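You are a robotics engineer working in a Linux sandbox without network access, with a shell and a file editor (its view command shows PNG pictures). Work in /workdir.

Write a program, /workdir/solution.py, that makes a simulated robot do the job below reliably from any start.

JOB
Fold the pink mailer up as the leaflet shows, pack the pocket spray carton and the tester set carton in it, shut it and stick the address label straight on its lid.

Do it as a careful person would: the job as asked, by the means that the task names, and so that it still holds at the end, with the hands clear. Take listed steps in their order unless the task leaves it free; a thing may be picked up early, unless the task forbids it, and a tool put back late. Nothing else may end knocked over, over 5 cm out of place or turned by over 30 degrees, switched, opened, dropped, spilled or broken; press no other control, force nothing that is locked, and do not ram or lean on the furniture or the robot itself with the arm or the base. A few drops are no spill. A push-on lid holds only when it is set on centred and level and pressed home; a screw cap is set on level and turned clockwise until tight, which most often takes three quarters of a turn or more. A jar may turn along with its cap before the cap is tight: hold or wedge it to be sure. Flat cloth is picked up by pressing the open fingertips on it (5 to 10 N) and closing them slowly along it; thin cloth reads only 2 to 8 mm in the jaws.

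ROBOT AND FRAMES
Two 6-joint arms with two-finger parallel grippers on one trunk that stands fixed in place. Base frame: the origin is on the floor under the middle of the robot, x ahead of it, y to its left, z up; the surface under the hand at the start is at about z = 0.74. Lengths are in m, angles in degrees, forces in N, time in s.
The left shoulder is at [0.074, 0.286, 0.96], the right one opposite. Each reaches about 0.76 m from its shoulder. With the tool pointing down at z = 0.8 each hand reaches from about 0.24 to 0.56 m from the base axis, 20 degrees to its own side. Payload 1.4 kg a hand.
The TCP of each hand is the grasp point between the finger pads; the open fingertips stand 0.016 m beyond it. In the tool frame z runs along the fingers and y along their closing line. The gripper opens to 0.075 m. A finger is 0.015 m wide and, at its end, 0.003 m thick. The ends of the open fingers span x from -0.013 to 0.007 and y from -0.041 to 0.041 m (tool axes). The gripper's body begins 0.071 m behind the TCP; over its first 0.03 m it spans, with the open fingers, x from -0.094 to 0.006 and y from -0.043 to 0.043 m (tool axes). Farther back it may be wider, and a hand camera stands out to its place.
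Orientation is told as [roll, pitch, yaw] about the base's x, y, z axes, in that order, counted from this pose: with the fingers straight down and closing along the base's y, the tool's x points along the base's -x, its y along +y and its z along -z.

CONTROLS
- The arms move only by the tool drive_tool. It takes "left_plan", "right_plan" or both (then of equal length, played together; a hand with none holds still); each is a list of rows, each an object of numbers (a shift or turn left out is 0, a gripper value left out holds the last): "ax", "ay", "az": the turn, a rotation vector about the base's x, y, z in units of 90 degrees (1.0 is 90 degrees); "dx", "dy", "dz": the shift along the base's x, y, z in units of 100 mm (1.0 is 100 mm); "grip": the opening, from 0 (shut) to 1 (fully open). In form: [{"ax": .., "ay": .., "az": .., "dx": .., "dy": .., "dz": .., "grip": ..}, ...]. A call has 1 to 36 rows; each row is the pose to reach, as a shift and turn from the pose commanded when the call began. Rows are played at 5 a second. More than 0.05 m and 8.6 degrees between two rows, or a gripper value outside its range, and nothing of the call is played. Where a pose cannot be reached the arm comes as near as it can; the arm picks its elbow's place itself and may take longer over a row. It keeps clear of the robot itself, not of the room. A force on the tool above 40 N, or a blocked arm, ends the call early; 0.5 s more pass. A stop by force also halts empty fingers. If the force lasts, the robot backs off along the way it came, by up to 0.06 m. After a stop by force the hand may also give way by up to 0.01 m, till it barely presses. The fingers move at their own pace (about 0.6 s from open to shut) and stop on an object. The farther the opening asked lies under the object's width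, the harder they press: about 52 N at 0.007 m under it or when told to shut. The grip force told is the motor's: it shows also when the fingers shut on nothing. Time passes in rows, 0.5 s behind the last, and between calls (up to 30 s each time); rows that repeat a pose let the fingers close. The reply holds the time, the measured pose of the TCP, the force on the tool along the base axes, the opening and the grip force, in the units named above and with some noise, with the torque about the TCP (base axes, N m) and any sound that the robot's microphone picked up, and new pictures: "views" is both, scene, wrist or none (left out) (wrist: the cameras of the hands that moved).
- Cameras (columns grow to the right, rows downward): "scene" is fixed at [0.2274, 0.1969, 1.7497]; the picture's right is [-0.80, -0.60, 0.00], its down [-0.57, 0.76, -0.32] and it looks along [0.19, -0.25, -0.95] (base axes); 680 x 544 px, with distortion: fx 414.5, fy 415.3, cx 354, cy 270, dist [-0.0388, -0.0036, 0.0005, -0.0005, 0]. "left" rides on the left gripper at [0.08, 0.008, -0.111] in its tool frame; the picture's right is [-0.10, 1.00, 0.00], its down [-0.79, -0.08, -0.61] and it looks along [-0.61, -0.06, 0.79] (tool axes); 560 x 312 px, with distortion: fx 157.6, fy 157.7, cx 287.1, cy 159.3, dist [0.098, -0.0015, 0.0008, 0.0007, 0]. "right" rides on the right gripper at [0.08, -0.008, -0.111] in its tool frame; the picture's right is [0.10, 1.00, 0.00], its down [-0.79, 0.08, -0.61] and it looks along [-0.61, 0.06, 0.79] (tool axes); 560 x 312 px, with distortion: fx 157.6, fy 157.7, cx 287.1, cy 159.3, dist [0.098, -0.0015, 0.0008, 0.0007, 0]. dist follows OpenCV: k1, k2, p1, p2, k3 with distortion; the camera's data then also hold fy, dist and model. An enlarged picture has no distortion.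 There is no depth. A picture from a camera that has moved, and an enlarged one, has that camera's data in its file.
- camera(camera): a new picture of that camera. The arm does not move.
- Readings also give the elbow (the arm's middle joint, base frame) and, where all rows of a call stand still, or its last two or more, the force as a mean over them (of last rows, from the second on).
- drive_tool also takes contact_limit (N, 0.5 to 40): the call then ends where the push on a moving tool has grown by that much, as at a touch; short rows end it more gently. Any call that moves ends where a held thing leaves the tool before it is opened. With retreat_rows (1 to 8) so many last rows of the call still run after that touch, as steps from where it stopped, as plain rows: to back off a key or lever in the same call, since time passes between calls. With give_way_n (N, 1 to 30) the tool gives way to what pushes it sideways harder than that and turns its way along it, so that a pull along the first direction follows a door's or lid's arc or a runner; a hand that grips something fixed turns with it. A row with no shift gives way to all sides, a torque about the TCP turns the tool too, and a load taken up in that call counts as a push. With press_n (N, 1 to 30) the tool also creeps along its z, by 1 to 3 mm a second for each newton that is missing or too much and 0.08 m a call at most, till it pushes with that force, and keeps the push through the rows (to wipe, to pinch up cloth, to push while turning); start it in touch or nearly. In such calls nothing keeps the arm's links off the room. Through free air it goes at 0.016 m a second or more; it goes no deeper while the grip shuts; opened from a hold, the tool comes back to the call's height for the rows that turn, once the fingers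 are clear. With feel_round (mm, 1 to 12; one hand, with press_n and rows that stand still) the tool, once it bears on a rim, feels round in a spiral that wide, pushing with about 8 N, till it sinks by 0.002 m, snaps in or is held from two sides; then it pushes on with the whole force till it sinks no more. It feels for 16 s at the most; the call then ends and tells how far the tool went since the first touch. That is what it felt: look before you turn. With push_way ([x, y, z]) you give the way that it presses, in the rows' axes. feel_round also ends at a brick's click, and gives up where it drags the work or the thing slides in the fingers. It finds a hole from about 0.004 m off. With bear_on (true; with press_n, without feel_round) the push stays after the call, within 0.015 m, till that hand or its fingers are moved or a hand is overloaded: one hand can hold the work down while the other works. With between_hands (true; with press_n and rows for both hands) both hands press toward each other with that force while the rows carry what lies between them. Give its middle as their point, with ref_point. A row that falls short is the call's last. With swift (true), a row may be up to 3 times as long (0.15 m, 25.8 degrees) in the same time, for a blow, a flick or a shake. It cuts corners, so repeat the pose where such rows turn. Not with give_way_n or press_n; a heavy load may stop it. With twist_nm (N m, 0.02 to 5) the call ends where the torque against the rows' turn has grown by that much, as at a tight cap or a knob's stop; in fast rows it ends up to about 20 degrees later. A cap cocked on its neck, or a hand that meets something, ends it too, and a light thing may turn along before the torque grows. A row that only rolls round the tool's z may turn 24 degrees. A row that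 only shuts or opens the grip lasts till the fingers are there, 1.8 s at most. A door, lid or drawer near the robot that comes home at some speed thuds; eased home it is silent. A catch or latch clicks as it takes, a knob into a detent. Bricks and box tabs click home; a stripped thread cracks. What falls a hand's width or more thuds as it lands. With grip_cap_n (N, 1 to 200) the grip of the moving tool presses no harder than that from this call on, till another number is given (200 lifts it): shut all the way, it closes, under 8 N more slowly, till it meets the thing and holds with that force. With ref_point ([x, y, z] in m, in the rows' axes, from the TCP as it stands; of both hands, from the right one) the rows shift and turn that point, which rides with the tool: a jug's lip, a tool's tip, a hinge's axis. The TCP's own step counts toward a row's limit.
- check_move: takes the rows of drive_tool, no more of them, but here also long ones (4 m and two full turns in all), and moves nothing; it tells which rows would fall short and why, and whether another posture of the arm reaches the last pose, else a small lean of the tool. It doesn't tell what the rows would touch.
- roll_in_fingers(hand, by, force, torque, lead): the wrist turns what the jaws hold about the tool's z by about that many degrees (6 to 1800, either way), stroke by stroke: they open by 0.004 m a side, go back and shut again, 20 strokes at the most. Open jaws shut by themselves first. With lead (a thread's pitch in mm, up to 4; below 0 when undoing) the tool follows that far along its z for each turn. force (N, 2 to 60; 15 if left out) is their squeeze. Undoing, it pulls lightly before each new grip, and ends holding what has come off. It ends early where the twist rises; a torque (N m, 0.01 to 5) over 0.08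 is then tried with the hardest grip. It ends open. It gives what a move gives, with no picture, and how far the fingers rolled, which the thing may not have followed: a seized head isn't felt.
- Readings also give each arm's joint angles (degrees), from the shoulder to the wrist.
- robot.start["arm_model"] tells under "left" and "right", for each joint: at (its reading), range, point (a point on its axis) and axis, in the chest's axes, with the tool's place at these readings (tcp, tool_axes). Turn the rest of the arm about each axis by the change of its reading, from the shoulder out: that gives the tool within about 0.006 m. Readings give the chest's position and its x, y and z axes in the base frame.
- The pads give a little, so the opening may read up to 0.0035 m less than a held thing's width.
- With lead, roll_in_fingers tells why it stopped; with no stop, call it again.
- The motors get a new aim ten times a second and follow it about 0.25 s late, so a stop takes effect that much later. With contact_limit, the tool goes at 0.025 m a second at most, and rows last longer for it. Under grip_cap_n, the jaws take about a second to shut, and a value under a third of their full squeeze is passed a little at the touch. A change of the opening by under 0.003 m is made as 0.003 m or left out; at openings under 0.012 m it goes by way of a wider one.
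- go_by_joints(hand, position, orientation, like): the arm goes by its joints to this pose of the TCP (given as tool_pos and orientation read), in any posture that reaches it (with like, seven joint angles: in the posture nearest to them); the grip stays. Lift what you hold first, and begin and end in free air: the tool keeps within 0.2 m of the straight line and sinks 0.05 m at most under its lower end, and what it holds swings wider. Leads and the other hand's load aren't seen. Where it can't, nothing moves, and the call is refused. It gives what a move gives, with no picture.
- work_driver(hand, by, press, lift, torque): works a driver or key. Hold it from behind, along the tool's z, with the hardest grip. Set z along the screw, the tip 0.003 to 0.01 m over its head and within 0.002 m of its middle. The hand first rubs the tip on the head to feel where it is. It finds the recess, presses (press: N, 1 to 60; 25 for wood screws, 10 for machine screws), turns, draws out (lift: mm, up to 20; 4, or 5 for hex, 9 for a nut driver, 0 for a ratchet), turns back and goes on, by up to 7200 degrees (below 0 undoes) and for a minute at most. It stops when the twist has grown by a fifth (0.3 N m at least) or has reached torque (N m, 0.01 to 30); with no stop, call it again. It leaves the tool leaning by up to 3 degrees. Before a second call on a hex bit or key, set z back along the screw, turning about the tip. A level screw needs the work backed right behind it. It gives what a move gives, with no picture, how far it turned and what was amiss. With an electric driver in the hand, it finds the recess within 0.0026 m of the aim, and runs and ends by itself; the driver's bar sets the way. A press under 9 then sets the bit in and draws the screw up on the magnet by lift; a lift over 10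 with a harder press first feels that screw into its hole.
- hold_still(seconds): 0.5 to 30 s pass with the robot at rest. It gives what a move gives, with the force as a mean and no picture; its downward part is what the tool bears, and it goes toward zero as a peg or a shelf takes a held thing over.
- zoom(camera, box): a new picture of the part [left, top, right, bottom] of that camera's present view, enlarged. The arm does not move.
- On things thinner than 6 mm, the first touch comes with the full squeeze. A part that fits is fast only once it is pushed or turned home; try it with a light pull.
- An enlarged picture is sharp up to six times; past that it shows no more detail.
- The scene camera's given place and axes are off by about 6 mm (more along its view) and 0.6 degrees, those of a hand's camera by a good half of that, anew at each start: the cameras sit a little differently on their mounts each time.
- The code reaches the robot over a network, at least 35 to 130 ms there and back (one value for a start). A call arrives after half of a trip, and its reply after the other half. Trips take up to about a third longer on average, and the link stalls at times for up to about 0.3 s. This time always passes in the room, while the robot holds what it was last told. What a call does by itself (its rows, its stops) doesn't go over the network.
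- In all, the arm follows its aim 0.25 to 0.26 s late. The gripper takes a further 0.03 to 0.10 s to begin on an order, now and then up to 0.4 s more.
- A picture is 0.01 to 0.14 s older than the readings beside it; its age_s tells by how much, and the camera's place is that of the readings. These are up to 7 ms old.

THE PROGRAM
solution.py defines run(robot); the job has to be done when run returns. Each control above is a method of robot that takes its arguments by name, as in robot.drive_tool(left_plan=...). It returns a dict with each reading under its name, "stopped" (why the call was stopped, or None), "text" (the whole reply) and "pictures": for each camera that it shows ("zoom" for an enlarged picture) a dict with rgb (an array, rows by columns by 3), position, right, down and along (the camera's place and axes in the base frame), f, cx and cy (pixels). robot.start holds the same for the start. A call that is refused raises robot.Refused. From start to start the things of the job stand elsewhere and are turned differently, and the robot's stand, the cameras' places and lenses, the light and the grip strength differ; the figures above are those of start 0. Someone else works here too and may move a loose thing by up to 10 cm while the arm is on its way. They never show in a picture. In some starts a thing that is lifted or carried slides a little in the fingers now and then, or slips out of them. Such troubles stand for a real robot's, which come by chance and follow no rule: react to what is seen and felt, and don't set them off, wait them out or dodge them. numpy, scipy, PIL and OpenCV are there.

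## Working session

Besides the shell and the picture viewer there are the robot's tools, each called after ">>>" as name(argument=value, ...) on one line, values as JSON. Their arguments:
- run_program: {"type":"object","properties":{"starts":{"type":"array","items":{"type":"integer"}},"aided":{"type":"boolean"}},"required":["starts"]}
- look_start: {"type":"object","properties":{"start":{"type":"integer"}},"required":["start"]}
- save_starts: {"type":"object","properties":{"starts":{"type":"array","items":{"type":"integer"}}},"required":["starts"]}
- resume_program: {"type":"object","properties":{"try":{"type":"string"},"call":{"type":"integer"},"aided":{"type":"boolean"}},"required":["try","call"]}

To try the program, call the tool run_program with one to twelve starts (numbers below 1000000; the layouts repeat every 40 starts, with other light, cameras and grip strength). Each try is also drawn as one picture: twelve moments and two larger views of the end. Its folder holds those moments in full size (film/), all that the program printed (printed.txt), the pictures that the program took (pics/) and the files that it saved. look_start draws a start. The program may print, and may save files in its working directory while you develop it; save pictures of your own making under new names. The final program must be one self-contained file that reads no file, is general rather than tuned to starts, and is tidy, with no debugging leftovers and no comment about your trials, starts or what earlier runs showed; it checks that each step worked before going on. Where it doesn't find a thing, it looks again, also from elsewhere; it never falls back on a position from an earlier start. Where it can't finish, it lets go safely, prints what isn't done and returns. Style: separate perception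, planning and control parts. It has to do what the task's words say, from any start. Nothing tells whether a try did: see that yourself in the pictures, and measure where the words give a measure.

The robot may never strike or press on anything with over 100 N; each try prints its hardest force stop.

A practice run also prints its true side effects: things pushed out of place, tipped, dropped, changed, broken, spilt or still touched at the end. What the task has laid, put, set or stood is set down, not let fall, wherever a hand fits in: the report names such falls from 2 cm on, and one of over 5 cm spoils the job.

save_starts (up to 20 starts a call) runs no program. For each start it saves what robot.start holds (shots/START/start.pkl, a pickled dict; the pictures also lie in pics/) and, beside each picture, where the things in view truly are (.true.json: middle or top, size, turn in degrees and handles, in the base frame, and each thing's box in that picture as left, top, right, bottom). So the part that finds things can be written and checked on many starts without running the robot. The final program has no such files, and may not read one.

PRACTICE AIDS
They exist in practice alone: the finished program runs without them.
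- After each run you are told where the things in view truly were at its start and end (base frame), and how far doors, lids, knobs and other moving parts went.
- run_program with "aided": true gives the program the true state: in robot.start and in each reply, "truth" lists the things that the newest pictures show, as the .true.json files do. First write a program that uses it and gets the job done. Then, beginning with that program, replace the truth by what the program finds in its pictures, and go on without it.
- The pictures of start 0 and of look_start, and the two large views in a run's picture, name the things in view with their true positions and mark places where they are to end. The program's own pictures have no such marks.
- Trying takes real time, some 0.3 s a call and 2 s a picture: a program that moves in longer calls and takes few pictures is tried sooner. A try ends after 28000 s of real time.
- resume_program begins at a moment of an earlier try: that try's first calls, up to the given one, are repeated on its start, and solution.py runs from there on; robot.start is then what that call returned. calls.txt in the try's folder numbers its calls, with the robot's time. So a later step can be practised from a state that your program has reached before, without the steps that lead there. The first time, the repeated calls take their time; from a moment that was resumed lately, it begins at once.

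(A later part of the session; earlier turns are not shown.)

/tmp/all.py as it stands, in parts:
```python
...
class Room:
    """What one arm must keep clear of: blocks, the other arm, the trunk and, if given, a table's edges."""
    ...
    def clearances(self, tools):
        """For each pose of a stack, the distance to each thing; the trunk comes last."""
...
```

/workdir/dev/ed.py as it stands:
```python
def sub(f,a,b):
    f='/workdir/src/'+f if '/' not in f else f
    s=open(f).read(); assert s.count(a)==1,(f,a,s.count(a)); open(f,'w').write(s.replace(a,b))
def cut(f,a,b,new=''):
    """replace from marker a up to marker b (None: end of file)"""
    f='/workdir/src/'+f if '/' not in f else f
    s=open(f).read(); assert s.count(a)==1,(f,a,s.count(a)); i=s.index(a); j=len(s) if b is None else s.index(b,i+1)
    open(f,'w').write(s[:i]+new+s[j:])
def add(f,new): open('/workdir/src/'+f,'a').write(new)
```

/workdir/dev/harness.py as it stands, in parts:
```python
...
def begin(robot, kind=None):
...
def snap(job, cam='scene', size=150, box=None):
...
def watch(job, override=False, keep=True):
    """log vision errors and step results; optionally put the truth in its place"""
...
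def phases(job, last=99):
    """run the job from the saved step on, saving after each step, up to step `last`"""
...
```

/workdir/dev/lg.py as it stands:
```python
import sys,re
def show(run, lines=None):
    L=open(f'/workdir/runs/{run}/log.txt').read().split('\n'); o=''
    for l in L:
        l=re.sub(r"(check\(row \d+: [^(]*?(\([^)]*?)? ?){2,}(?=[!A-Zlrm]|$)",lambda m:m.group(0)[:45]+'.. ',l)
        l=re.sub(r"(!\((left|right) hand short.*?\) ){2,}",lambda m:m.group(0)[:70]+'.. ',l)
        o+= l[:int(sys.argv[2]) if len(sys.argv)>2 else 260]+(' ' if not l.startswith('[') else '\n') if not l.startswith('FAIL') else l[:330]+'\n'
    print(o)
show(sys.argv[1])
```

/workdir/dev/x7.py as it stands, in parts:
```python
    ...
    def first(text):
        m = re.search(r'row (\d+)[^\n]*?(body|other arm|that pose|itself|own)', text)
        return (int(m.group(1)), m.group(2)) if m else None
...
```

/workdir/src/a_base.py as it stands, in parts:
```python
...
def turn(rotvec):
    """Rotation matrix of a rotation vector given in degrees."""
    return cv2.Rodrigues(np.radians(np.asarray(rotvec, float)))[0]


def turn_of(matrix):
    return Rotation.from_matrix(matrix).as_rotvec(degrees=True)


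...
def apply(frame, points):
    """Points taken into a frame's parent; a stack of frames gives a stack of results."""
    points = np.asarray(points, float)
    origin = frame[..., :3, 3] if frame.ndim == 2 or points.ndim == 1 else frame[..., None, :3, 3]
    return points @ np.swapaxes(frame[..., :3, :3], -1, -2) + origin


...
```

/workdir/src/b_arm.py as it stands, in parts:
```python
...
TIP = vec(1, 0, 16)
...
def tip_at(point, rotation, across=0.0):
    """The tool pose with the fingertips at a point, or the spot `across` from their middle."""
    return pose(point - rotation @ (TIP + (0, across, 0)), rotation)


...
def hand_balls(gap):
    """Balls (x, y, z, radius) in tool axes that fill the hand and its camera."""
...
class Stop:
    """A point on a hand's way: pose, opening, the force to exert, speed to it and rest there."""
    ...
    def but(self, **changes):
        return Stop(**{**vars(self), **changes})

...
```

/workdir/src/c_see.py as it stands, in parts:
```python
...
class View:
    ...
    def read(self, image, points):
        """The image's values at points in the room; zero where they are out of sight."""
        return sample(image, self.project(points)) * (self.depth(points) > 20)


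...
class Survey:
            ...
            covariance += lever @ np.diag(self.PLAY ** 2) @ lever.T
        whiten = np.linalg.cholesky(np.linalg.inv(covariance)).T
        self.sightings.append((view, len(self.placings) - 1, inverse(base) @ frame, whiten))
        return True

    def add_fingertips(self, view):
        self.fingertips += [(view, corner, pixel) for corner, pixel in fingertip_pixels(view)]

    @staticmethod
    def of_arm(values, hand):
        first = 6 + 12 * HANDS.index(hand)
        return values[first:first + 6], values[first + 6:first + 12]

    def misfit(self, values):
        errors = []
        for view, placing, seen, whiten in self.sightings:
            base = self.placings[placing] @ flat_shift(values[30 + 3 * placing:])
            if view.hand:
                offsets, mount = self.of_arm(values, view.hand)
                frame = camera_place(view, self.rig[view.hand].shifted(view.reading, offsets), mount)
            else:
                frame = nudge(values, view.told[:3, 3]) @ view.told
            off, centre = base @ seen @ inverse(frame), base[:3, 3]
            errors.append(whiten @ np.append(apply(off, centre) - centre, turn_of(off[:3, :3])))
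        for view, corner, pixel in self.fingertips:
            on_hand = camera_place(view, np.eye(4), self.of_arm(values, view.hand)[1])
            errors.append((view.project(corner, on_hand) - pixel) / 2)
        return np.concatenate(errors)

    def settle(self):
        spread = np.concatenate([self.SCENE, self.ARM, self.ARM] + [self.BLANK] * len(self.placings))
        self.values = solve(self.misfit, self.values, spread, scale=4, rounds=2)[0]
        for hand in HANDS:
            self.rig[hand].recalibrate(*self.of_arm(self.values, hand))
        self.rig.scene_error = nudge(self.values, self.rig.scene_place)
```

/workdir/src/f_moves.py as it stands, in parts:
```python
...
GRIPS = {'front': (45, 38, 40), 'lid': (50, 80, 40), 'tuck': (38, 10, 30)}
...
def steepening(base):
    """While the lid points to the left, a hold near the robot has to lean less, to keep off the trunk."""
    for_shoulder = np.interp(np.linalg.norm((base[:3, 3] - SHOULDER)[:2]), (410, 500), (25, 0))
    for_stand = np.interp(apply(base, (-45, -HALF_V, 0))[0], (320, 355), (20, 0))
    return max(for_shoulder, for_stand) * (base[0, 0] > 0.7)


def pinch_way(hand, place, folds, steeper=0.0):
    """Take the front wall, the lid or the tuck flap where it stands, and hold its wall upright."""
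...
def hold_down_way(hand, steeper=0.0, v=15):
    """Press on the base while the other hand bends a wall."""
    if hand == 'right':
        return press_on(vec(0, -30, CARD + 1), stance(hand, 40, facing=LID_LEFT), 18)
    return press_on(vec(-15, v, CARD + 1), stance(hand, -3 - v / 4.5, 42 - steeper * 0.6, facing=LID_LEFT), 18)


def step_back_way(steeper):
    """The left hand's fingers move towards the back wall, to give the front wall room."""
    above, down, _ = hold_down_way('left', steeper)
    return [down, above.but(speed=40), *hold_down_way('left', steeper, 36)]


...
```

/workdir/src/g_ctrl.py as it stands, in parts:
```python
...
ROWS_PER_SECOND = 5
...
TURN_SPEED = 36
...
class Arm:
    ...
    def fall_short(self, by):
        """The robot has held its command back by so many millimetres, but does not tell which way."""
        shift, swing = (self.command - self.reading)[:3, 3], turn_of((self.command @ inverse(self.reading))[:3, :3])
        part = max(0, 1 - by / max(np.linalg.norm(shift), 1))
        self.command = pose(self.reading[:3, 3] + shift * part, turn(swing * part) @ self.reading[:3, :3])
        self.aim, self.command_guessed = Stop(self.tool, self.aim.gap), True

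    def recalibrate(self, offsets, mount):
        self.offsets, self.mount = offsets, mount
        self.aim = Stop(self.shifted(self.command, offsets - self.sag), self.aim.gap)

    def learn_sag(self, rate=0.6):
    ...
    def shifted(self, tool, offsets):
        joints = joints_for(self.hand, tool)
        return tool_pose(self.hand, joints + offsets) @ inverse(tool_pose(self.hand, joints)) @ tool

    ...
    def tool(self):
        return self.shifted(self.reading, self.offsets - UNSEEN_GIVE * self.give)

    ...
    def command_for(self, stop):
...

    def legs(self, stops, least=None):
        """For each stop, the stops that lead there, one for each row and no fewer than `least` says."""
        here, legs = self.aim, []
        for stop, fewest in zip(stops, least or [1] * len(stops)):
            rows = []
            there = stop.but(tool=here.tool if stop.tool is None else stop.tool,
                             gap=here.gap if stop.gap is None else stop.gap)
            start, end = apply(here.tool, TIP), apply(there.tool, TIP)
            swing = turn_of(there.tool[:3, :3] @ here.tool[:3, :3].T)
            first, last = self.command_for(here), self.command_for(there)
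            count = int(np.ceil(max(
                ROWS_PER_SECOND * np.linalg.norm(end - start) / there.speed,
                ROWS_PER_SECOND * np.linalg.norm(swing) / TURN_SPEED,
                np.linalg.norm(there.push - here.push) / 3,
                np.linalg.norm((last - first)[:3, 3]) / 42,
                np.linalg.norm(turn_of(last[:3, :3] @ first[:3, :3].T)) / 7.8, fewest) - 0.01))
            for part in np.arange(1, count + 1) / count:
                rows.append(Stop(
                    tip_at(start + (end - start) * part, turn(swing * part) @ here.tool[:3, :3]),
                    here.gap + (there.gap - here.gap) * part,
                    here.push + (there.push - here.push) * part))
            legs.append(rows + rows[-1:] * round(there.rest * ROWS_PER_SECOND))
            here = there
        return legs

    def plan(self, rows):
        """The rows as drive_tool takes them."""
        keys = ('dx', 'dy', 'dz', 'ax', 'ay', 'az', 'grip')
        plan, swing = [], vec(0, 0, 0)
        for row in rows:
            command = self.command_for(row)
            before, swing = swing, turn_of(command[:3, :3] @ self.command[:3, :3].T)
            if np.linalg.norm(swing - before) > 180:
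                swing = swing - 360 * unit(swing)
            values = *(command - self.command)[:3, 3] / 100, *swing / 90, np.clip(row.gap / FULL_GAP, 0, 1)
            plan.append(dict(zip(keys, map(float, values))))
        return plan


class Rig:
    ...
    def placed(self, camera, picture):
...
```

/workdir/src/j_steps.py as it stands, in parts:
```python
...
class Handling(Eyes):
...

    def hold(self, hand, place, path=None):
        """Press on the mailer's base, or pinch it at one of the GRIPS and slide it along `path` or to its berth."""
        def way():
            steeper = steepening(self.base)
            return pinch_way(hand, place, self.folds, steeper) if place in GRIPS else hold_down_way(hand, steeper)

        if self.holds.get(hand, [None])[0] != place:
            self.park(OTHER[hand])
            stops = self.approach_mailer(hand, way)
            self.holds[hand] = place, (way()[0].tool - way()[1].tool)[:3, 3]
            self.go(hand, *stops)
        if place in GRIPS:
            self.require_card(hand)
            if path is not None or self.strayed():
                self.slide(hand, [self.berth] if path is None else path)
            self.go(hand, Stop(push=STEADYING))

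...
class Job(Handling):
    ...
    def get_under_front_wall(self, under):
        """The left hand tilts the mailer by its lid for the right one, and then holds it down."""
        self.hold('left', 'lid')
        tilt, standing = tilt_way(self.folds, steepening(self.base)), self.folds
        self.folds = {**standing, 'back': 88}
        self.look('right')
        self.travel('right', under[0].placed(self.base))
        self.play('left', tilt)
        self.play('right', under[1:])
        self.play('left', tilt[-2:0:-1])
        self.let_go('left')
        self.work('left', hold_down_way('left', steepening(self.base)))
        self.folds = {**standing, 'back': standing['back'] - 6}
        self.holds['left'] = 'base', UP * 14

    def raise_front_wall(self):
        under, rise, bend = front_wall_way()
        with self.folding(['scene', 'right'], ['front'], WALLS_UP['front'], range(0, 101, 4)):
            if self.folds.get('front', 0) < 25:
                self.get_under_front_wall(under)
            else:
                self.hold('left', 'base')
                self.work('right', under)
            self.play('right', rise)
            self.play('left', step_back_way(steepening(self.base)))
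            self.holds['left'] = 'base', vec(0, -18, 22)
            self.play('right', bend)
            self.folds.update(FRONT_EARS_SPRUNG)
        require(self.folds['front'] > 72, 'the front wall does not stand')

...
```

```bash
cd /workdir && python - <<'E'
exec(open('/workdir/dev/ed.py').read())
sub('g_ctrl.py','self.aim, self.command_guessed = Stop(self.tool, self.aim.gap), True','self.aim, self.command_guessed = Stop(self.tool, self.aim.gap, self.aim.push * part), True')
sub('g_ctrl.py','''        self.aim = Stop(self.shifted(self.command, offsets - self.sag), self.aim.gap)
''','''        self.aim = self.commanded_stop()

    def commanded_stop(self):
        """Where the command that stands takes the hand in free air."""
        return Stop(self.shifted(self.command, self.offsets - self.sag), self.aim.gap)
''')
cut('g_ctrl.py','    def legs(self','    def plan(self','''    @staticmethod
    def rows_for(first, last):
        """How many rows the robot needs, with a margin, for the way between two commands."""
        return max(np.linalg.norm((last - first)[:3, 3]) / 42,
                   np.linalg.norm(turn_of(last[:3, :3] @ first[:3, :3].T)) / 7.8)

    def leg(self, here, there, fewest):
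        """The stops that lead from one to the other, one for each row."""
        start, end = apply(here.tool, TIP), apply(there.tool, TIP)
        swing = turn_of(there.tool[:3, :3] @ here.tool[:3, :3].T)
        count = int(np.ceil(max(
            ROWS_PER_SECOND * np.linalg.norm(end - start) / there.speed,
            ROWS_PER_SECOND * np.linalg.norm(swing) / TURN_SPEED, np.linalg.norm(there.push - here.push) / 3,
            self.rows_for(self.command_for(here), self.command_for(there)), fewest) - 0.01))
        rows = [Stop(tip_at(start + (end - start) * part, turn(swing * part) @ here.tool[:3, :3]),
                     here.gap + (there.gap - here.gap) * part, here.push + (there.push - here.push) * part)
                for part in np.arange(1, count + 1) / count]
        return rows + rows[-1:] * round(there.rest * ROWS_PER_SECOND)

    def legs(self, stops, least=None):
        """For each stop, the rows that lead there, no fewer than `least` says."""
        here, legs = self.aim, []
        for stop, fewest in zip(stops, least or [1] * len(stops)):
            there = stop.but(tool=here.tool if stop.tool is None else stop.tool,
                             gap=here.gap if stop.gap is None else stop.gap)
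            legs.append(self.leg(here, there, fewest))
            here = there
        mismatch = self.rows_for(self.command, self.command_for(self.aim))
        if mismatch > 0.1:
            legs[0][:0] = self.leg(self.commanded_stop(), self.aim.but(speed=200), mismatch)
        return legs

''')
sub('j_steps.py','''            steeper = steepening(self.base)
            return pinch_way(hand, place, self.folds, steeper) if place in GRIPS else hold_down_way(hand, steeper)
''','''            if place in GRIPS:
                return pinch_way(hand, place, self.folds, steepening(self.base))
            return hold_down_way(hand, self.steepening_to_press())
''')
sub('j_steps.py','''    def hold(self, hand, place''','''    def steepening_to_press(self):
        """The left hand's command lies far beyond it while it presses on the base, and must clear the trunk too."""
        trunk, choices = Room('left', hand_balls(0), []), steepening(self.base) + np.arange(0, 26, 5)
        commands = [self.rig['left'].command_for(hold_down_way('left', steeper)[-1].placed(self.base))
                    for steeper in choices]
        return choices[np.minimum(trunk.clearances(np.array(commands))[:, -1], 6).argmax()]

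    def hold(self, hand, place''')
sub('j_steps.py',"hold_down_way('left', steepening(self.base))","hold_down_way('left', self.steepening_to_press())")
sub('j_steps.py',"step_back_way(steepening(self.base))","step_back_way(self.steepening_to_press())")
E
cat > dev/x4.py <<'E'
def run(robot):
    job = begin(robot); watch(job); OPT['verbose'] = True
    g = job.steepening_to_press
    def s(): r = g(); print('steeper', steepening(job.base), r); return r
    job.steepening_to_press = s
    phases(job, 6); snap(job, size=150)
E
python dev/mk.py dev/x4.py 190_start94/s4; python dev/lg.py 190_start98 220 | sed -n 1,12p; python dev/lg.py 190_start99 220 | sed -n 5,10p
```

```text
resume at call 224
calibrate  put_aside tester la<6,-1,-0> sp<1,-1,0> te<1,0,0> la<6,-1,-0> te<-2,-3,0> te<-2,-3,1> te<3,-1,1>  lay_out_blank(485,-44,3) te<3,-1,1> !!STOP@107(stopped in row 10 (right hand): the arm was blocked (hand on something) te<3,-1,1>  calibrate  [s3 163]
raise_back_wall r<-2,-4,0> l<-2,-1,-0> m<0,-0,0 B81/82> B=82 L=3 [s4 195]
raise_front_wall l<0,1,-0> r<-2,-3,-0> m<-0,0,0 fe+-13/-1 F84/83> B=77 F=83 [s5 236]
put_aside spray te<5,3,-0> sp<-1,-4,-0> sp<5,-4,-0>  bring l front(435,75,-90) l<0,2,0 fe+-13/-1> B=74 F=90 [s6 274]
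fold_ears r r<1,1,-0> m<-1,-1,0 fe+85/81> l<-0,-2,-0> r<-0,-1,-0> m<0,-1,-0 be+90/84> m<-0,-1,-0 fe+85/81> B=89 be+=84 F=83 fe+=81 L=6 [s7 315]
fold_ears r  [s8 315]
FAIL roll_side_wall r: a side wall does not stay up r<0,-1,-0> m<1,0,-1 o+50/51 i+50/65> B=87 i+=65 o+=51 t+=38
FAIL roll_side_wall r: a side wall does not stay up CLEAR@337(a side wall does not stay up) l<0,-2,-0 i+50/65> r<0,-1,-0 i+50/65> m<1,-0,-1 o+50/51 t+50/20 i+50/76> B=89 i+=76 t+=20
FAIL roll_side_wall r: a side wall does not stay up CLEAR@372(a side wall does not stay up) l<-0,-1,-1 t+50/20 i+50/76> r<-0,-1,-0 t+50/20 i+50/76> m<-0,0,-0 o+50/52 t+50/25 i+50/76> B=86 L=8 t+=25
GAVE UP in step 9: a side wall does not stay up END t=785 B82 be+84 be--1 F83 fe+81 fe--1 i+76 i--0 L5 o+52 o-0 t+25 t-0 T0 sp(-216,-133,-89)z9 te(-78,-165,180)z8 la(331,-135,2)z75 {'name': 'address label', 'centre': [0.298, -0.241, 0.815], 'size': [0.06, 0.08, 0.0], 'yaw': -87.0, 'tilt': 0, 'foot_top_z': [0.815, 0.816]}  
fold_ears r r<-1,2,0> m<-1,1,0 fe+85/80 F81/90> l<-4,-5,0> r<-2,1,0> m<-1,3,0 be+90/89> m<-2,1,-0 fe+85/80> B=86 be+=89 F=84 fe+=80 L=8 [s7 258]
fold_ears r  [s8 258]
roll_side_wall r r<-3,1,-0> m<-2,4,-0 o+90/90 t+90/73 i+90/106> F=82 fe+=89 i+=106 o+=90 t+=73 [s9 280]
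FAIL lock_side_wall r: a side wall does not lock r<-0,3,-0 F90/82 t+90/73 i+90/106> i+=100 t+=79
lock_side_wall r CLEAR@288(a side wall does not lock) l<-4,-7,-1> MOVED l<-4,-7,-0> r<-3,1,-0> !(heard: click) B=88 F=88 i+=96 t+=84 [s10 324]
bring r front(375,-15,-98) r<-3,1,-0> F=90 [s11 338]
```

>>> resume_program(try="190_start94", call=224, aided=true)

```text
start 94: the program ran to its end; ended at 540 s after 57 calls; force stops 0; side effects: none; picture: runs/191_start94/film.png
truly, at the start (base frame, m): pink mailer middle [0.334, 0.058, 0.741], turned -158.0 degrees; pocket spray carton middle [0.261, 0.303, 0.749], turned -180.0 degrees; pink mailer inside top [0.336, 0.055, 0.742], turned -158.0 degrees; tester set carton middle [0.401, 0.308, 0.748], turned 153.0 degrees; address label middle [0.448, -0.277, 0.815], turned -82.0 degrees; pink mailer right back ear middle [0.265, -0.054, 0.741], turned to 0.0 degrees (shut 90.0, open 0.0); pink mailer right outer wall middle [0.226, 0.015, 0.741], turned to -0.0 degrees (shut 90.0, open 0.0); pink mailer right wall top middle [0.196, 0.003, 0.741], turned to -0.0 degrees (shut 90.0, open 0.0); pink mailer right inner wall middle [0.167, -0.008, 0.741], turned to -0.0 degrees (shut 90.0, open 0.0); pink mailer right lid wing middle [0.302, -0.127, 0.741], turned to 0.0 degrees (shut 90.0, open 0.0); pink mailer back wall middle [0.364, -0.016, 0.741], turned to -0.0 degrees (shut 90.0, open 0.0); pink mailer right front ear middle [0.206, 0.092, 0.741], turned to -0.0 degrees (shut 90.0, open 0.0); pink mailer lid middle [0.393, -0.09, 0.741], turned to -0.0 degrees (shut 90.0, open 0.0); pink mailer front wall middle [0.304, 0.133, 0.741], turned to 0.0 degrees (shut 90.0, open 0.0); pink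 mailer tuck flap middle [0.422, -0.16, 0.741], turned to -0.0 degrees (shut 90.0, open 0.0); pink mailer left front ear middle [0.404, 0.171, 0.741], turned to -0.0 degrees (shut 90.0, open 0.0)
truly, at the end (base frame, m): pink mailer middle [0.375, 0.142, 0.741], turned -84.0 degrees; pocket spray carton middle [0.533, 0.286, 0.749], turned -121.0 degrees; tester set carton middle [0.253, 0.325, 0.748], turned -120.0 degrees; address label middle [0.448, -0.277, 0.815], turned -82.0 degrees; pink mailer front wall middle [0.322, 0.137, 0.77], turned to 85.2 degrees (shut 90.0, open 0.0); pink mailer left front ear middle [0.31, 0.242, 0.769], turned to -0.8 degrees (shut 90.0, open 0.0); pink mailer left outer wall middle [0.363, 0.258, 0.741], turned to 0.1 degrees (shut 90.0, open 0.0); pink mailer back wall middle [0.435, 0.149, 0.769], turned to 72.3 degrees (shut 90.0, open 0.0); pink mailer lid middle [0.456, 0.151, 0.845], turned to 3.3 degrees (shut 90.0, open 0.0); pink mailer left lid wing middle [0.445, 0.249, 0.846], turned to 0.6 degrees (shut 90.0, open 0.0); pink mailer left back ear middle [0.423, 0.255, 0.768], turned to -1.0 degrees (shut 90.0, open 0.0); pink mailer left wall top middle [0.359, 0.29, 0.741], turned to 0.2 degrees (shut 90.0, open 0.0); pink mailer right front ear middle [0.333, 0.031, 0.769], turned to -0.8 degrees (shut 90.0, open 0.0); pink mailer left inner wall middle [0.356, 0.321, 0.742], turned to 0.0 degrees (shut 90.0, open 0.0); pink mailer tuck flap middle [0.475, 0.153, 0.919], turned to 0.6 degrees (shut 90.0, open 0.0); pink mailer right outer wall middle [0.388, 0.027, 0.741], turned to 0.1 degrees (shut 90.0, open 0.0)
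truly, parts that move: pink mailer right back ear turns from 90 (shut) to 0 (open) degrees: 0 at the start, -7.3 to 0.6 on the way, -1 at the end; pink mailer right outer wall turns from 90 (shut) to 0 (open) degrees: -0 at the start, -0.1 to 0.7 on the way, 0.1 at the end; pink mailer right wall top turns from 90 (shut) to 0 (open) degrees: -0 at the start, -0 to 1 on the way, 0.7 at the end; pink mailer right inner wall turns from 90 (shut) to 0 (open) degrees: -0 at the start, -0.1 to -0 on the way, -0.1 at the end; pink mailer right lid wing turns from 90 (shut) to 0 (open) degrees: 0 at the start, 0 to 0.6 on the way, 0.5 at the end; pink mailer back wall turns from 90 (shut) to 0 (open) degrees: -0 at the start, -0.2 to 139.6 on the way, 72.3 at the end; pink mailer right front ear turns from 90 (shut) to 0 (open) degrees: -0 at the start, -13.5 to 0.3 on the way, -0.8 at the end; pink mailer lid turns from 90 (shut) to 0 (open) degrees: -0 at the start, -3.9 to 15.6 on the way, 3.3 at the end
steeper 25.0 40.0
steeper 25.0 40.0
raise_front_wall l<0,-3,0> r<-3,-2,1> m<-0,-1,0 F88/85> B=77 F=85
[s5 266]
bring l front(375,150,-82) l<1,-2,0> B=72
[s6 280]
```

```bash
cd /workdir && ls && wc -l src/*.py && python dev/lg.py 190_start98 220 | tail -60
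```

```text
dev
pics
runs
shots
solution.py
src
src_old
src_old2
start0
   194 src/a_base.py
   147 src/b_arm.py
   523 src/c_see.py
   124 src/e_plan.py
   436 src/f_moves.py
   254 src/f_places.py
   253 src/g_ctrl.py
   108 src/h_job.py
   207 src/i_eyes.py
   471 src/j_steps.py
    14 src/k_run.py
  2731 total
calibrate  put_aside tester la<6,-1,-0> sp<1,-1,0> te<1,0,0> la<6,-1,-0> te<-2,-3,0> te<-2,-3,1> te<3,-1,1>  lay_out_blank(485,-44,3) te<3,-1,1> !!STOP@107(stopped in row 10 (right hand): the arm was blocked (hand on something) te<3,-1,1>  calibrate  [s3 163]
raise_back_wall r<-2,-4,0> l<-2,-1,-0> m<0,-0,0 B81/82> B=82 L=3 [s4 195]
raise_front_wall l<0,1,-0> r<-2,-3,-0> m<-0,0,0 fe+-13/-1 F84/83> B=77 F=83 [s5 236]
put_aside spray te<5,3,-0> sp<-1,-4,-0> sp<5,-4,-0>  bring l front(435,75,-90) l<0,2,0 fe+-13/-1> B=74 F=90 [s6 274]
fold_ears r r<1,1,-0> m<-1,-1,0 fe+85/81> l<-0,-2,-0> r<-0,-1,-0> m<0,-1,-0 be+90/84> m<-0,-1,-0 fe+85/81> B=89 be+=84 F=83 fe+=81 L=6 [s7 315]
fold_ears r  [s8 315]
FAIL roll_side_wall r: a side wall does not stay up r<0,-1,-0> m<1,0,-1 o+50/51 i+50/65> B=87 i+=65 o+=51 t+=38
FAIL roll_side_wall r: a side wall does not stay up CLEAR@337(a side wall does not stay up) l<0,-2,-0 i+50/65> r<0,-1,-0 i+50/65> m<1,-0,-1 o+50/51 t+50/20 i+50/76> B=89 i+=76 t+=20
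FAIL roll_side_wall r: a side wall does not stay up CLEAR@372(a side wall does not stay up) l<-0,-1,-1 t+50/20 i+50/76> r<-0,-1,-0 t+50/20 i+50/76> m<-0,0,-0 o+50/52 t+50/25 i+50/76> B=86 L=8 t+=25
GAVE UP in step 9: a side wall does not stay up END t=785 B82 be+84 be--1 F83 fe+81 fe--1 i+76 i--0 L5 o+52 o-0 t+25 t-0 T0 sp(-216,-133,-89)z9 te(-78,-165,180)z8 la(331,-135,2)z75 {'name': 'address label', 'centre': [0.298, -0.241, 0.815], 'size': [0.06, 0.08, 0.0], 'yaw': -87.0, 'tilt': 0, 'foot_top_z': [0.815, 0.816]}  
```

```bash
cd /workdir && cat dev/harness.py dev/x4.py dev/x1.py dev/mk.py
```

```text
import pickle, time, sys
np.set_printoptions(precision=1, suppress=True, linewidth=220)
OUT = []; LAST = {}; KNOWN = {}; SEEN = {}; OPT = dict(split=(), quiet=False)
NAMES = {'pink mailer ' + k: v for k, v in {'front wall': 'front', 'back wall': 'back', 'lid': 'lid', 'tuck flap': 'tuck', **{f'{s} {a}': b + m for s, m in (('left', '-'), ('right', '+')) for a, b in (('front ear', 'front ear'), ('back ear', 'back ear'), ('outer wall', 'outer'), ('wall top', 'top'), ('inner wall', 'inner'), ('lid wing', 'wing'))}}.items()}
SHORT = {'front': 'F', 'back': 'B', 'lid': 'L', 'tuck': 'T', **{a + m: b + m for m in '+-' for a, b in (('front ear', 'fe'), ('back ear', 'be'), ('outer', 'o'), ('top', 't'), ('inner', 'i'), ('wing', 'w'))}}
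def log(line, show=False):
    open('log.txt', 'a').write(line + '\n')
    if show or OPT.get('verbose'): print(line)
def note(*a):
    print(*[round(float(x), 2) if isinstance(x, (float, np.floating)) else x for x in a])
def absorb(t):
    if t is None: return
    LAST['truth'] = t = t['things'] if isinstance(t, dict) else t
    SEEN.update({x['name']: x for x in t}); KNOWN.update({NAMES[x['name']]: x['now'] for x in t if x['name'] in NAMES})
def angles(every=False):
    was = LAST.setdefault('shown', {}); o = []
    for k, v in sorted(KNOWN.items()):
        if abs(v - was.get(k, 0)) >= 1.5 or (every and abs(v) > 1.5): o.append(f'{SHORT[k]}={v:.0f}'); was[k] = v
    return ' '.join(o)
def true_place(name):
    t = SEEN[name]; return LAST.get('gauge', np.eye(4)) @ flat_pose(t['centre'][0] * 1000, t['centre'][1] * 1000, t['yaw'])
def true_base(): return true_place('pink mailer')
class Spy:
    def __init__(s, robot): s.robot = robot; s.start = robot.start; s.Refused = robot.Refused; s.n = 0; absorb(robot.start.get('truth'))
    def __getattr__(s, name):
        def call(**kw):
            r = getattr(s.robot, name)(**kw); s.n += 1
            absorb(r.get('truth') or None)
            if 'time_s' in r: LAST['t'] = r['time_s']
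            ex = [l for l in r['text'].split('\n') if l and not l.startswith(('left_', 'right_', 'chest', 'time_s', 'left joints', 'right joints', 'truth', 'stops so far'))]
            if r.get('stopped'): OUT.append(f'!!STOP@{s.n + (STATE["call"] if STATE else 0)}(' + r['stopped'][:70] + ')')
            elif name == 'check_move':
                if 'short' in r['text']: OUT.append('check(' + r['text'][r['text'].find('(') + 1:][:40] + f' {missed_by(r["text"])})'); open('checks.txt', 'a').write(r['text'] + '\n')
            elif ex and name not in ('camera', 'zoom'): OUT.append('!(' + ';'.join(e.replace('out of reach, approached as far as the arm can', 'short')[:70] for e in ex) + ')')
            return r
        return call
def st(job, tag, *hands):
    aided = LAST.get('truth') is not None
    if aided: [job.rig.robot.camera(camera=c) for c in (*hands[:1], 'scene')]
    base = np.eye(4) if job.base is None else job.base; inv = inverse(base); out = ''
    def I(v): return '[' + ' '.join(str(int(round(x))) for x in v) + ']'
    for h in hands:
        a = job.rig[h]; out += f' {h[0]}{I(apply(inv, a.tip))} lag{I(inv[:3,:3] @ a.lag)} F{I(inv[:3,:3] @ a.load)} g{a.gap:.0f}'
    if aided and 'pink mailer' in SEEN and job.base is not None:
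        m = SEEN['pink mailer']; out += f' box{I(apply(inv, true_base()[:3, 3] + UP * (m["centre"][2] * 1000 - 741)))}y{wrap(yaw_of(true_base()) - yaw_of(base)):.0f}' + (f't{m["tilt"]}' if m['tilt'] else '')
    print(f'{tag}:{out} {angles()}')
def save(job, name):
    r = job.rig
    d = dict(arms={h: dict(sag=r[h].sag, offsets=r[h].offsets, mount=r[h].mount, command=r[h].command, aim=(r[h].aim.tool, r[h].aim.gap, r[h].aim.push)) for h in HANDS},
             known=KNOWN, seen=SEEN, scene_error=r.scene_error, scene_place=r.scene_place, call=r.robot.n + (STATE['call'] if STATE else 0),
             heard='click' * ('click' in r.heard), gains=r.gains, table=job.table and vars(job.table),
             job={k: v for k, v in job.__dict__.items() if k not in ('rig', 'survey', 'scene', 'table', 'overviews', 'label_grip', 'dbg') and not callable(v)})
    if job.label_grip: g = job.label_grip; d['grip'] = (g.slope, g.askew, g.flip)
    pickle.dump(d, open(name + '.pkl', 'wb')); log(f"[{name} {d['call']}]")
def trace(job, *names):
    """print the state after these methods; ways of steps named in OPT['split'] stop by stop"""
    for name in names:
        def wrapped(*a, _f=getattr(job, name), _n=name, **k):
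            hands = [h for h in a[:1] if isinstance(h, str) and h in HANDS]
            if _n == 'let_go' and a[0] not in job.holds: return
            try: return _f(*a, **k)
            finally: st(job, ' '.join([_n] + [x for x in a[1:] if isinstance(x, str)]), *hands)
        setattr(job, name, wrapped)
def slowly(job, hand, way, marks=None, tag=''):
    job.travel(hand, way[0].placed(job.base))
    for k, s in enumerate(way[1:], 1):
        job.play(hand, [s])
        if (marks is None and s.rest) or (marks and k in marks) or k == len(way) - 1: st(job, f'{tag}{k}', hand)
def begin(robot, kind=None):
    spy = Spy(robot)
    if STATE:
        spy.start = dict(spy.hold_still(seconds=0.5)); spy.start['pictures'] = {'scene': spy.camera(camera='scene')['pictures']['scene']}
    job = (kind or globals().get('Job', Eyes))(spy)
    if STATE:
        for h in HANDS: job.rig[h].__dict__.update(STATE['arms'][h]); job.rig[h].aim = Stop(*job.rig[h].aim)
        job.rig.scene_error = STATE['scene_error']; job.rig.gains = STATE['gains']; job.rig.heard = STATE.get('heard', ''); job.__dict__.update(STATE['job']); job.overviews = []
        if 'grip' in STATE: job.label_grip = LabelGrip(*STATE['grip'])
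        if STATE['table']: job.table = Table.__new__(Table); job.table.__dict__.update(STATE['table'])
        KNOWN.update(STATE.get('known', {})); SEEN.update(STATE.get('seen', {}))
        LAST['gauge'] = getattr(job, 'gauge', np.eye(4)); angles()
    job.scene = job.rig.placed('scene', spy.start['pictures']['scene']); job.overviews = job.overviews or [job.scene]
    return job
SNAPS = []
def snap(job, cam='scene', size=150, box=None):
    if cam == 'scene': v = job.rig.view('scene', job.scene.box_round(apply(job.base, [(a * size, b * size, c) for a in (-1, 1) for b in (-1, 1) for c in (0, 100)])))
    else: v = job.rig.view(cam, box)
    h = 270; SNAPS.append(cv2.resize(v.rgb, (v.rgb.shape[1] * h // v.rgb.shape[0], h), interpolation=cv2.INTER_AREA))
    rows, row = [], []
    for im in SNAPS:
        if sum(i.shape[1] for i in row) + im.shape[1] > 1100: rows.append(row); row = []
        row.append(im)
    rows = [np.hstack(r) for r in rows + [row]]; w = max(r.shape[1] for r in rows)
    cv2.imwrite('snaps.png', np.vstack([np.pad(r, ((0, 0), (0, w - r.shape[1]), (0, 0))) for r in rows])[..., ::-1])
    return v
def set_gauge(job):
    job.rig.view('scene'); LAST['gauge'] = np.eye(4); job.gauge = LAST['gauge'] = job.base @ inverse(true_base())
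TRUE_NAMES = dict(spray='pocket spray carton', tester='tester set carton', label='address label')
def cheat(job):
    job.rig.view('scene'); job.base = true_base(); job.folds.update(KNOWN)
def errors(job):
    for k, n in TRUE_NAMES.items():
        if k in job.places and n in SEEN: t = true_place(n); print(k, job.places[k][:2, 3], 'err', (job.places[k] - t)[:2, 3], round(wrap(yaw_of(job.places[k]) - yaw_of(t), 180 + 180 * (k == 'label'))), end='; ')
    print()

def P(b): return f'({b[0,3]:.0f},{b[1,3]:.0f},{yaw_of(b):.0f})'
def verr(job, names=()):
    if LAST.get('truth') is None or 'pink mailer' not in SEEN: return ''
    e = inverse(true_base()) @ job.base
    return f'<{e[0,3]:.0f},{e[1,3]:.0f},{yaw_of(e):.0f}' + ''.join(f' {SHORT[k]}{v:.0f}/{KNOWN[k]:.0f}' for k, v in job.folds.items() if k in KNOWN and (k in names or abs(v - KNOWN[k]) > (14 if k[:3] in ('top', 'inn') else 8))) + '>'
def watch(job, override=False, keep=True):
    """log vision errors and step results; optionally put the truth in its place"""
    aided = LAST.get('truth') is not None; last = []; out = OUT; G = globals()
    def calls(): return job.rig.robot.n + (STATE['call'] if STATE else 0)
    def flush(show=False):
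        o = []
        for x in out:
            x = x.replace("the arm would meet the robot's bo", 'BO').replace('the arm would meet the other arm', 'OTHER')
            key = re.sub(r'row \d+', '', x)[:22]
            if not (o and x[:1] in 'c!' and key == o[-1][0]): o.append((key, x))
        log(' '.join(x for _, x in o), show); out.clear()
    def wrap_method(name, f): g = getattr(job, name); setattr(job, name, lambda *a, **k: f(g, *a, **k))
    def mview(g, *a, **k):
        v = g(*a, **k); last[:] = [v]; LAST['before'] = (job.base, dict(job.folds)); return v
    def dump(tag, v=None, **more):
        v = v or (last and last[0])
        if aided: job.rig.robot.camera(camera='scene')
        if not (keep and v): return
        pickle.dump(dict(tag=tag, rgb=v.rgb, frame=v.frame, focal=v.focal, centre=v.centre, dist=v.distortion, clear=v.clear, hand=v.hand, gains=job.rig.gains[v.hand or 'scene'], before=LAST.get('before'),
                         got=(job.base, dict(job.folds)), base=true_base() if aided else job.base, folds=dict(KNOWN), **more), open(f'view{calls():04d}.pkl', 'wb'))
    def look(g, hand):
        try: r = g(hand)
        except Failure as e: out.append('LOST'); dump(('look',)); raise
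        dump(('look',)); out.append(hand[0] + verr(job))
        if override: job.base = true_base(); job.folds.update(KNOWN)
        return MAILER, job.base, job.folds
    def measure(g, hand, creases, angles, *a):
        g(hand, creases, angles, *a); dump(('measure', creases, angles)); out.append('m' + (verr(job, creases[:1]) or f'{job.folds[creases[0]]:.0f}'))
        if override: job.base = true_base(); job.folds.update(KNOWN)
    def thing_error(name, place):
        if aided and TRUE_NAMES[name] in SEEN:
            e = inverse(true_place(TRUE_NAMES[name])) @ place; out.append(f'{name[:2]}<{e[0,3]:.0f},{e[1,3]:.0f},{wrap(yaw_of(e), 180):.0f}>')
    def look_at(g, name): r = g(name); thing_error(name, r[1]); return r
    def look_at_lid(g): r = g(); thing_error('label', r[1]); out.append('on' + P(inverse(job.base) @ r[1])); return r
    def find_things(g):
        g()
        for n in SHAPES: thing_error(n, job.places[n])
    def stand_clear(g):
        if sys.exc_info()[0] is Failure:
            out.append(f'CLEAR@{calls()}({sys.exc_info()[1]})')
            if OPT.get('snap_fail', True) and len(SNAPS) < 12 and job.base is not None: snap(job)
        g()
    def insist(g, step, *a, **k):
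        def logged(*a):
            tag = ' '.join([step.__name__] + [x[0] if x in HANDS else x for x in a if isinstance(x, str)])
            try: r = step(*a)
            except Failure as e:
                out.insert(0, f'FAIL {tag}: {e}'); out.append(angles()); flush(True)
                if OPT.get('stop'): snap(job); raise SystemExit
                raise
            if step.__name__ == 'calibrate' and aided: set_gauge(job)
            out.insert(0, tag + (P(job.base) if step.__name__ in ('lay_out_blank', 'bring') else '')); out.append(angles()); flush(); return r
        return g(logged, *a, **k)
    for n, f in dict(mailer_view=mview, look=look, measure=measure, look_at=look_at, look_at_lid=look_at_lid, find_things=find_things, insist=insist, stand_clear=stand_clear).items(): wrap_method(n, f)
    moved = G['was_moved']
    def was_moved(views, shape, base, folds={}):
        r = moved(views, shape, base, folds)
        if r: out.append('MOVED'); dump(('moved', shape.colour), views[0], place=base)
        return r and not override
    G['was_moved'] = was_moved
    return out
def verdict(job):
    if LAST.get('truth') is None: return
    for c in ('left', 'right', 'scene'): job.rig.robot.camera(camera=c)
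    inv = inverse(true_base()); o = f't={LAST["t"]:.0f} ' + ' '.join(f'{SHORT[k]}{v:.0f}' for k, v in sorted(KNOWN.items()) if abs(v - 90) > 4 and k[:4] != 'wing')
    for k, n in TRUE_NAMES.items():
        if n in SEEN: o += f' {k[:2]}{P(inv @ true_place(n))}z{SEEN[n]["centre"][2] * 1000 - 740:.0f}'
    log('END ' + o, True)
PHASES = ['get_ready', 'fold_walls', 'fold_sides', 'pack_cartons', 'shut', 'label']
def phases(job, last=99):
    """run the job from the saved step on, saving after each step, up to step `last`"""
    count = [0, 0]; job.done = getattr(job, 'done', 0); insist = job.insist
    def counted(step, *a, **k):
        if count[1]: return insist(step, *a, **k)
        count[0] += 1
        if count[0] <= job.done: return
        if count[0] > last: raise SystemExit
        if count[0] == job.done + 1 and count[0] > 16 and STATE and STATE['job']['done'] == job.done: job.folds = dict(keep)
        count[1] = 1
        try: insist(step, *a, **k)
        finally: count[1] = 0; job.done = count[0]
        if count[0] >= 3 and OPT.get('save', True): save(job, f's{count[0]}')
    job.insist = counted; keep = dict(job.folds)
    if job.done: job.find_things = lambda: None
    try:
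        for p in PHASES: getattr(job, p)()
    except Failure as e: log(f'GAVE UP in step {count[0]}: {e}', True)
    except SystemExit: return
    job.stand_clear(); verdict(job)

def _load(self):
    FR = vec(0.3, 0.5, 0.35, 0.25, 0.15, 0.08)
    torques = JOINT_STIFFNESS * np.radians(self.give)
    slopes = tip_slopes(self.hand, joints_for(self.hand, self.reading)) / FR
    return np.linalg.lstsq(slopes.T, torques / FR, rcond=None)[0]
Arm.load = property(_load)
def run(robot):
    job = begin(robot); watch(job); OPT['verbose'] = True
    g = job.steepening_to_press
    def s(): r = g(); print('steeper', steepening(job.base), r); return r
    job.steepening_to_press = s
    phases(job, 6); snap(job, size=150)
def run(robot):
    job = begin(robot); watch(job); phases(job); snap(job, size=110)
    if 'address label' in SEEN: log(str(SEEN['address label']))
"""mk.py experiment.py [run/state]: build a practice solution.py"""
import sys, glob, pickle, base64
src = ''.join(open(f).read() for f in sorted(glob.glob('/workdir/src/*.py')))
src += open('/workdir/dev/harness.py').read()
if len(sys.argv) > 2:
    raw = open(f'/workdir/runs/{sys.argv[2]}.pkl', 'rb').read(); print('resume at call', pickle.loads(raw)['call'])
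    src += f'import base64\nSTATE = pickle.loads(base64.b64decode({base64.b64encode(raw)!r}))\n'
else: src += 'STATE = None\n'
src += open(sys.argv[1]).read()
compile(src, 'solution.py', 'exec'); open('/workdir/solution.py', 'w').write(src)
```

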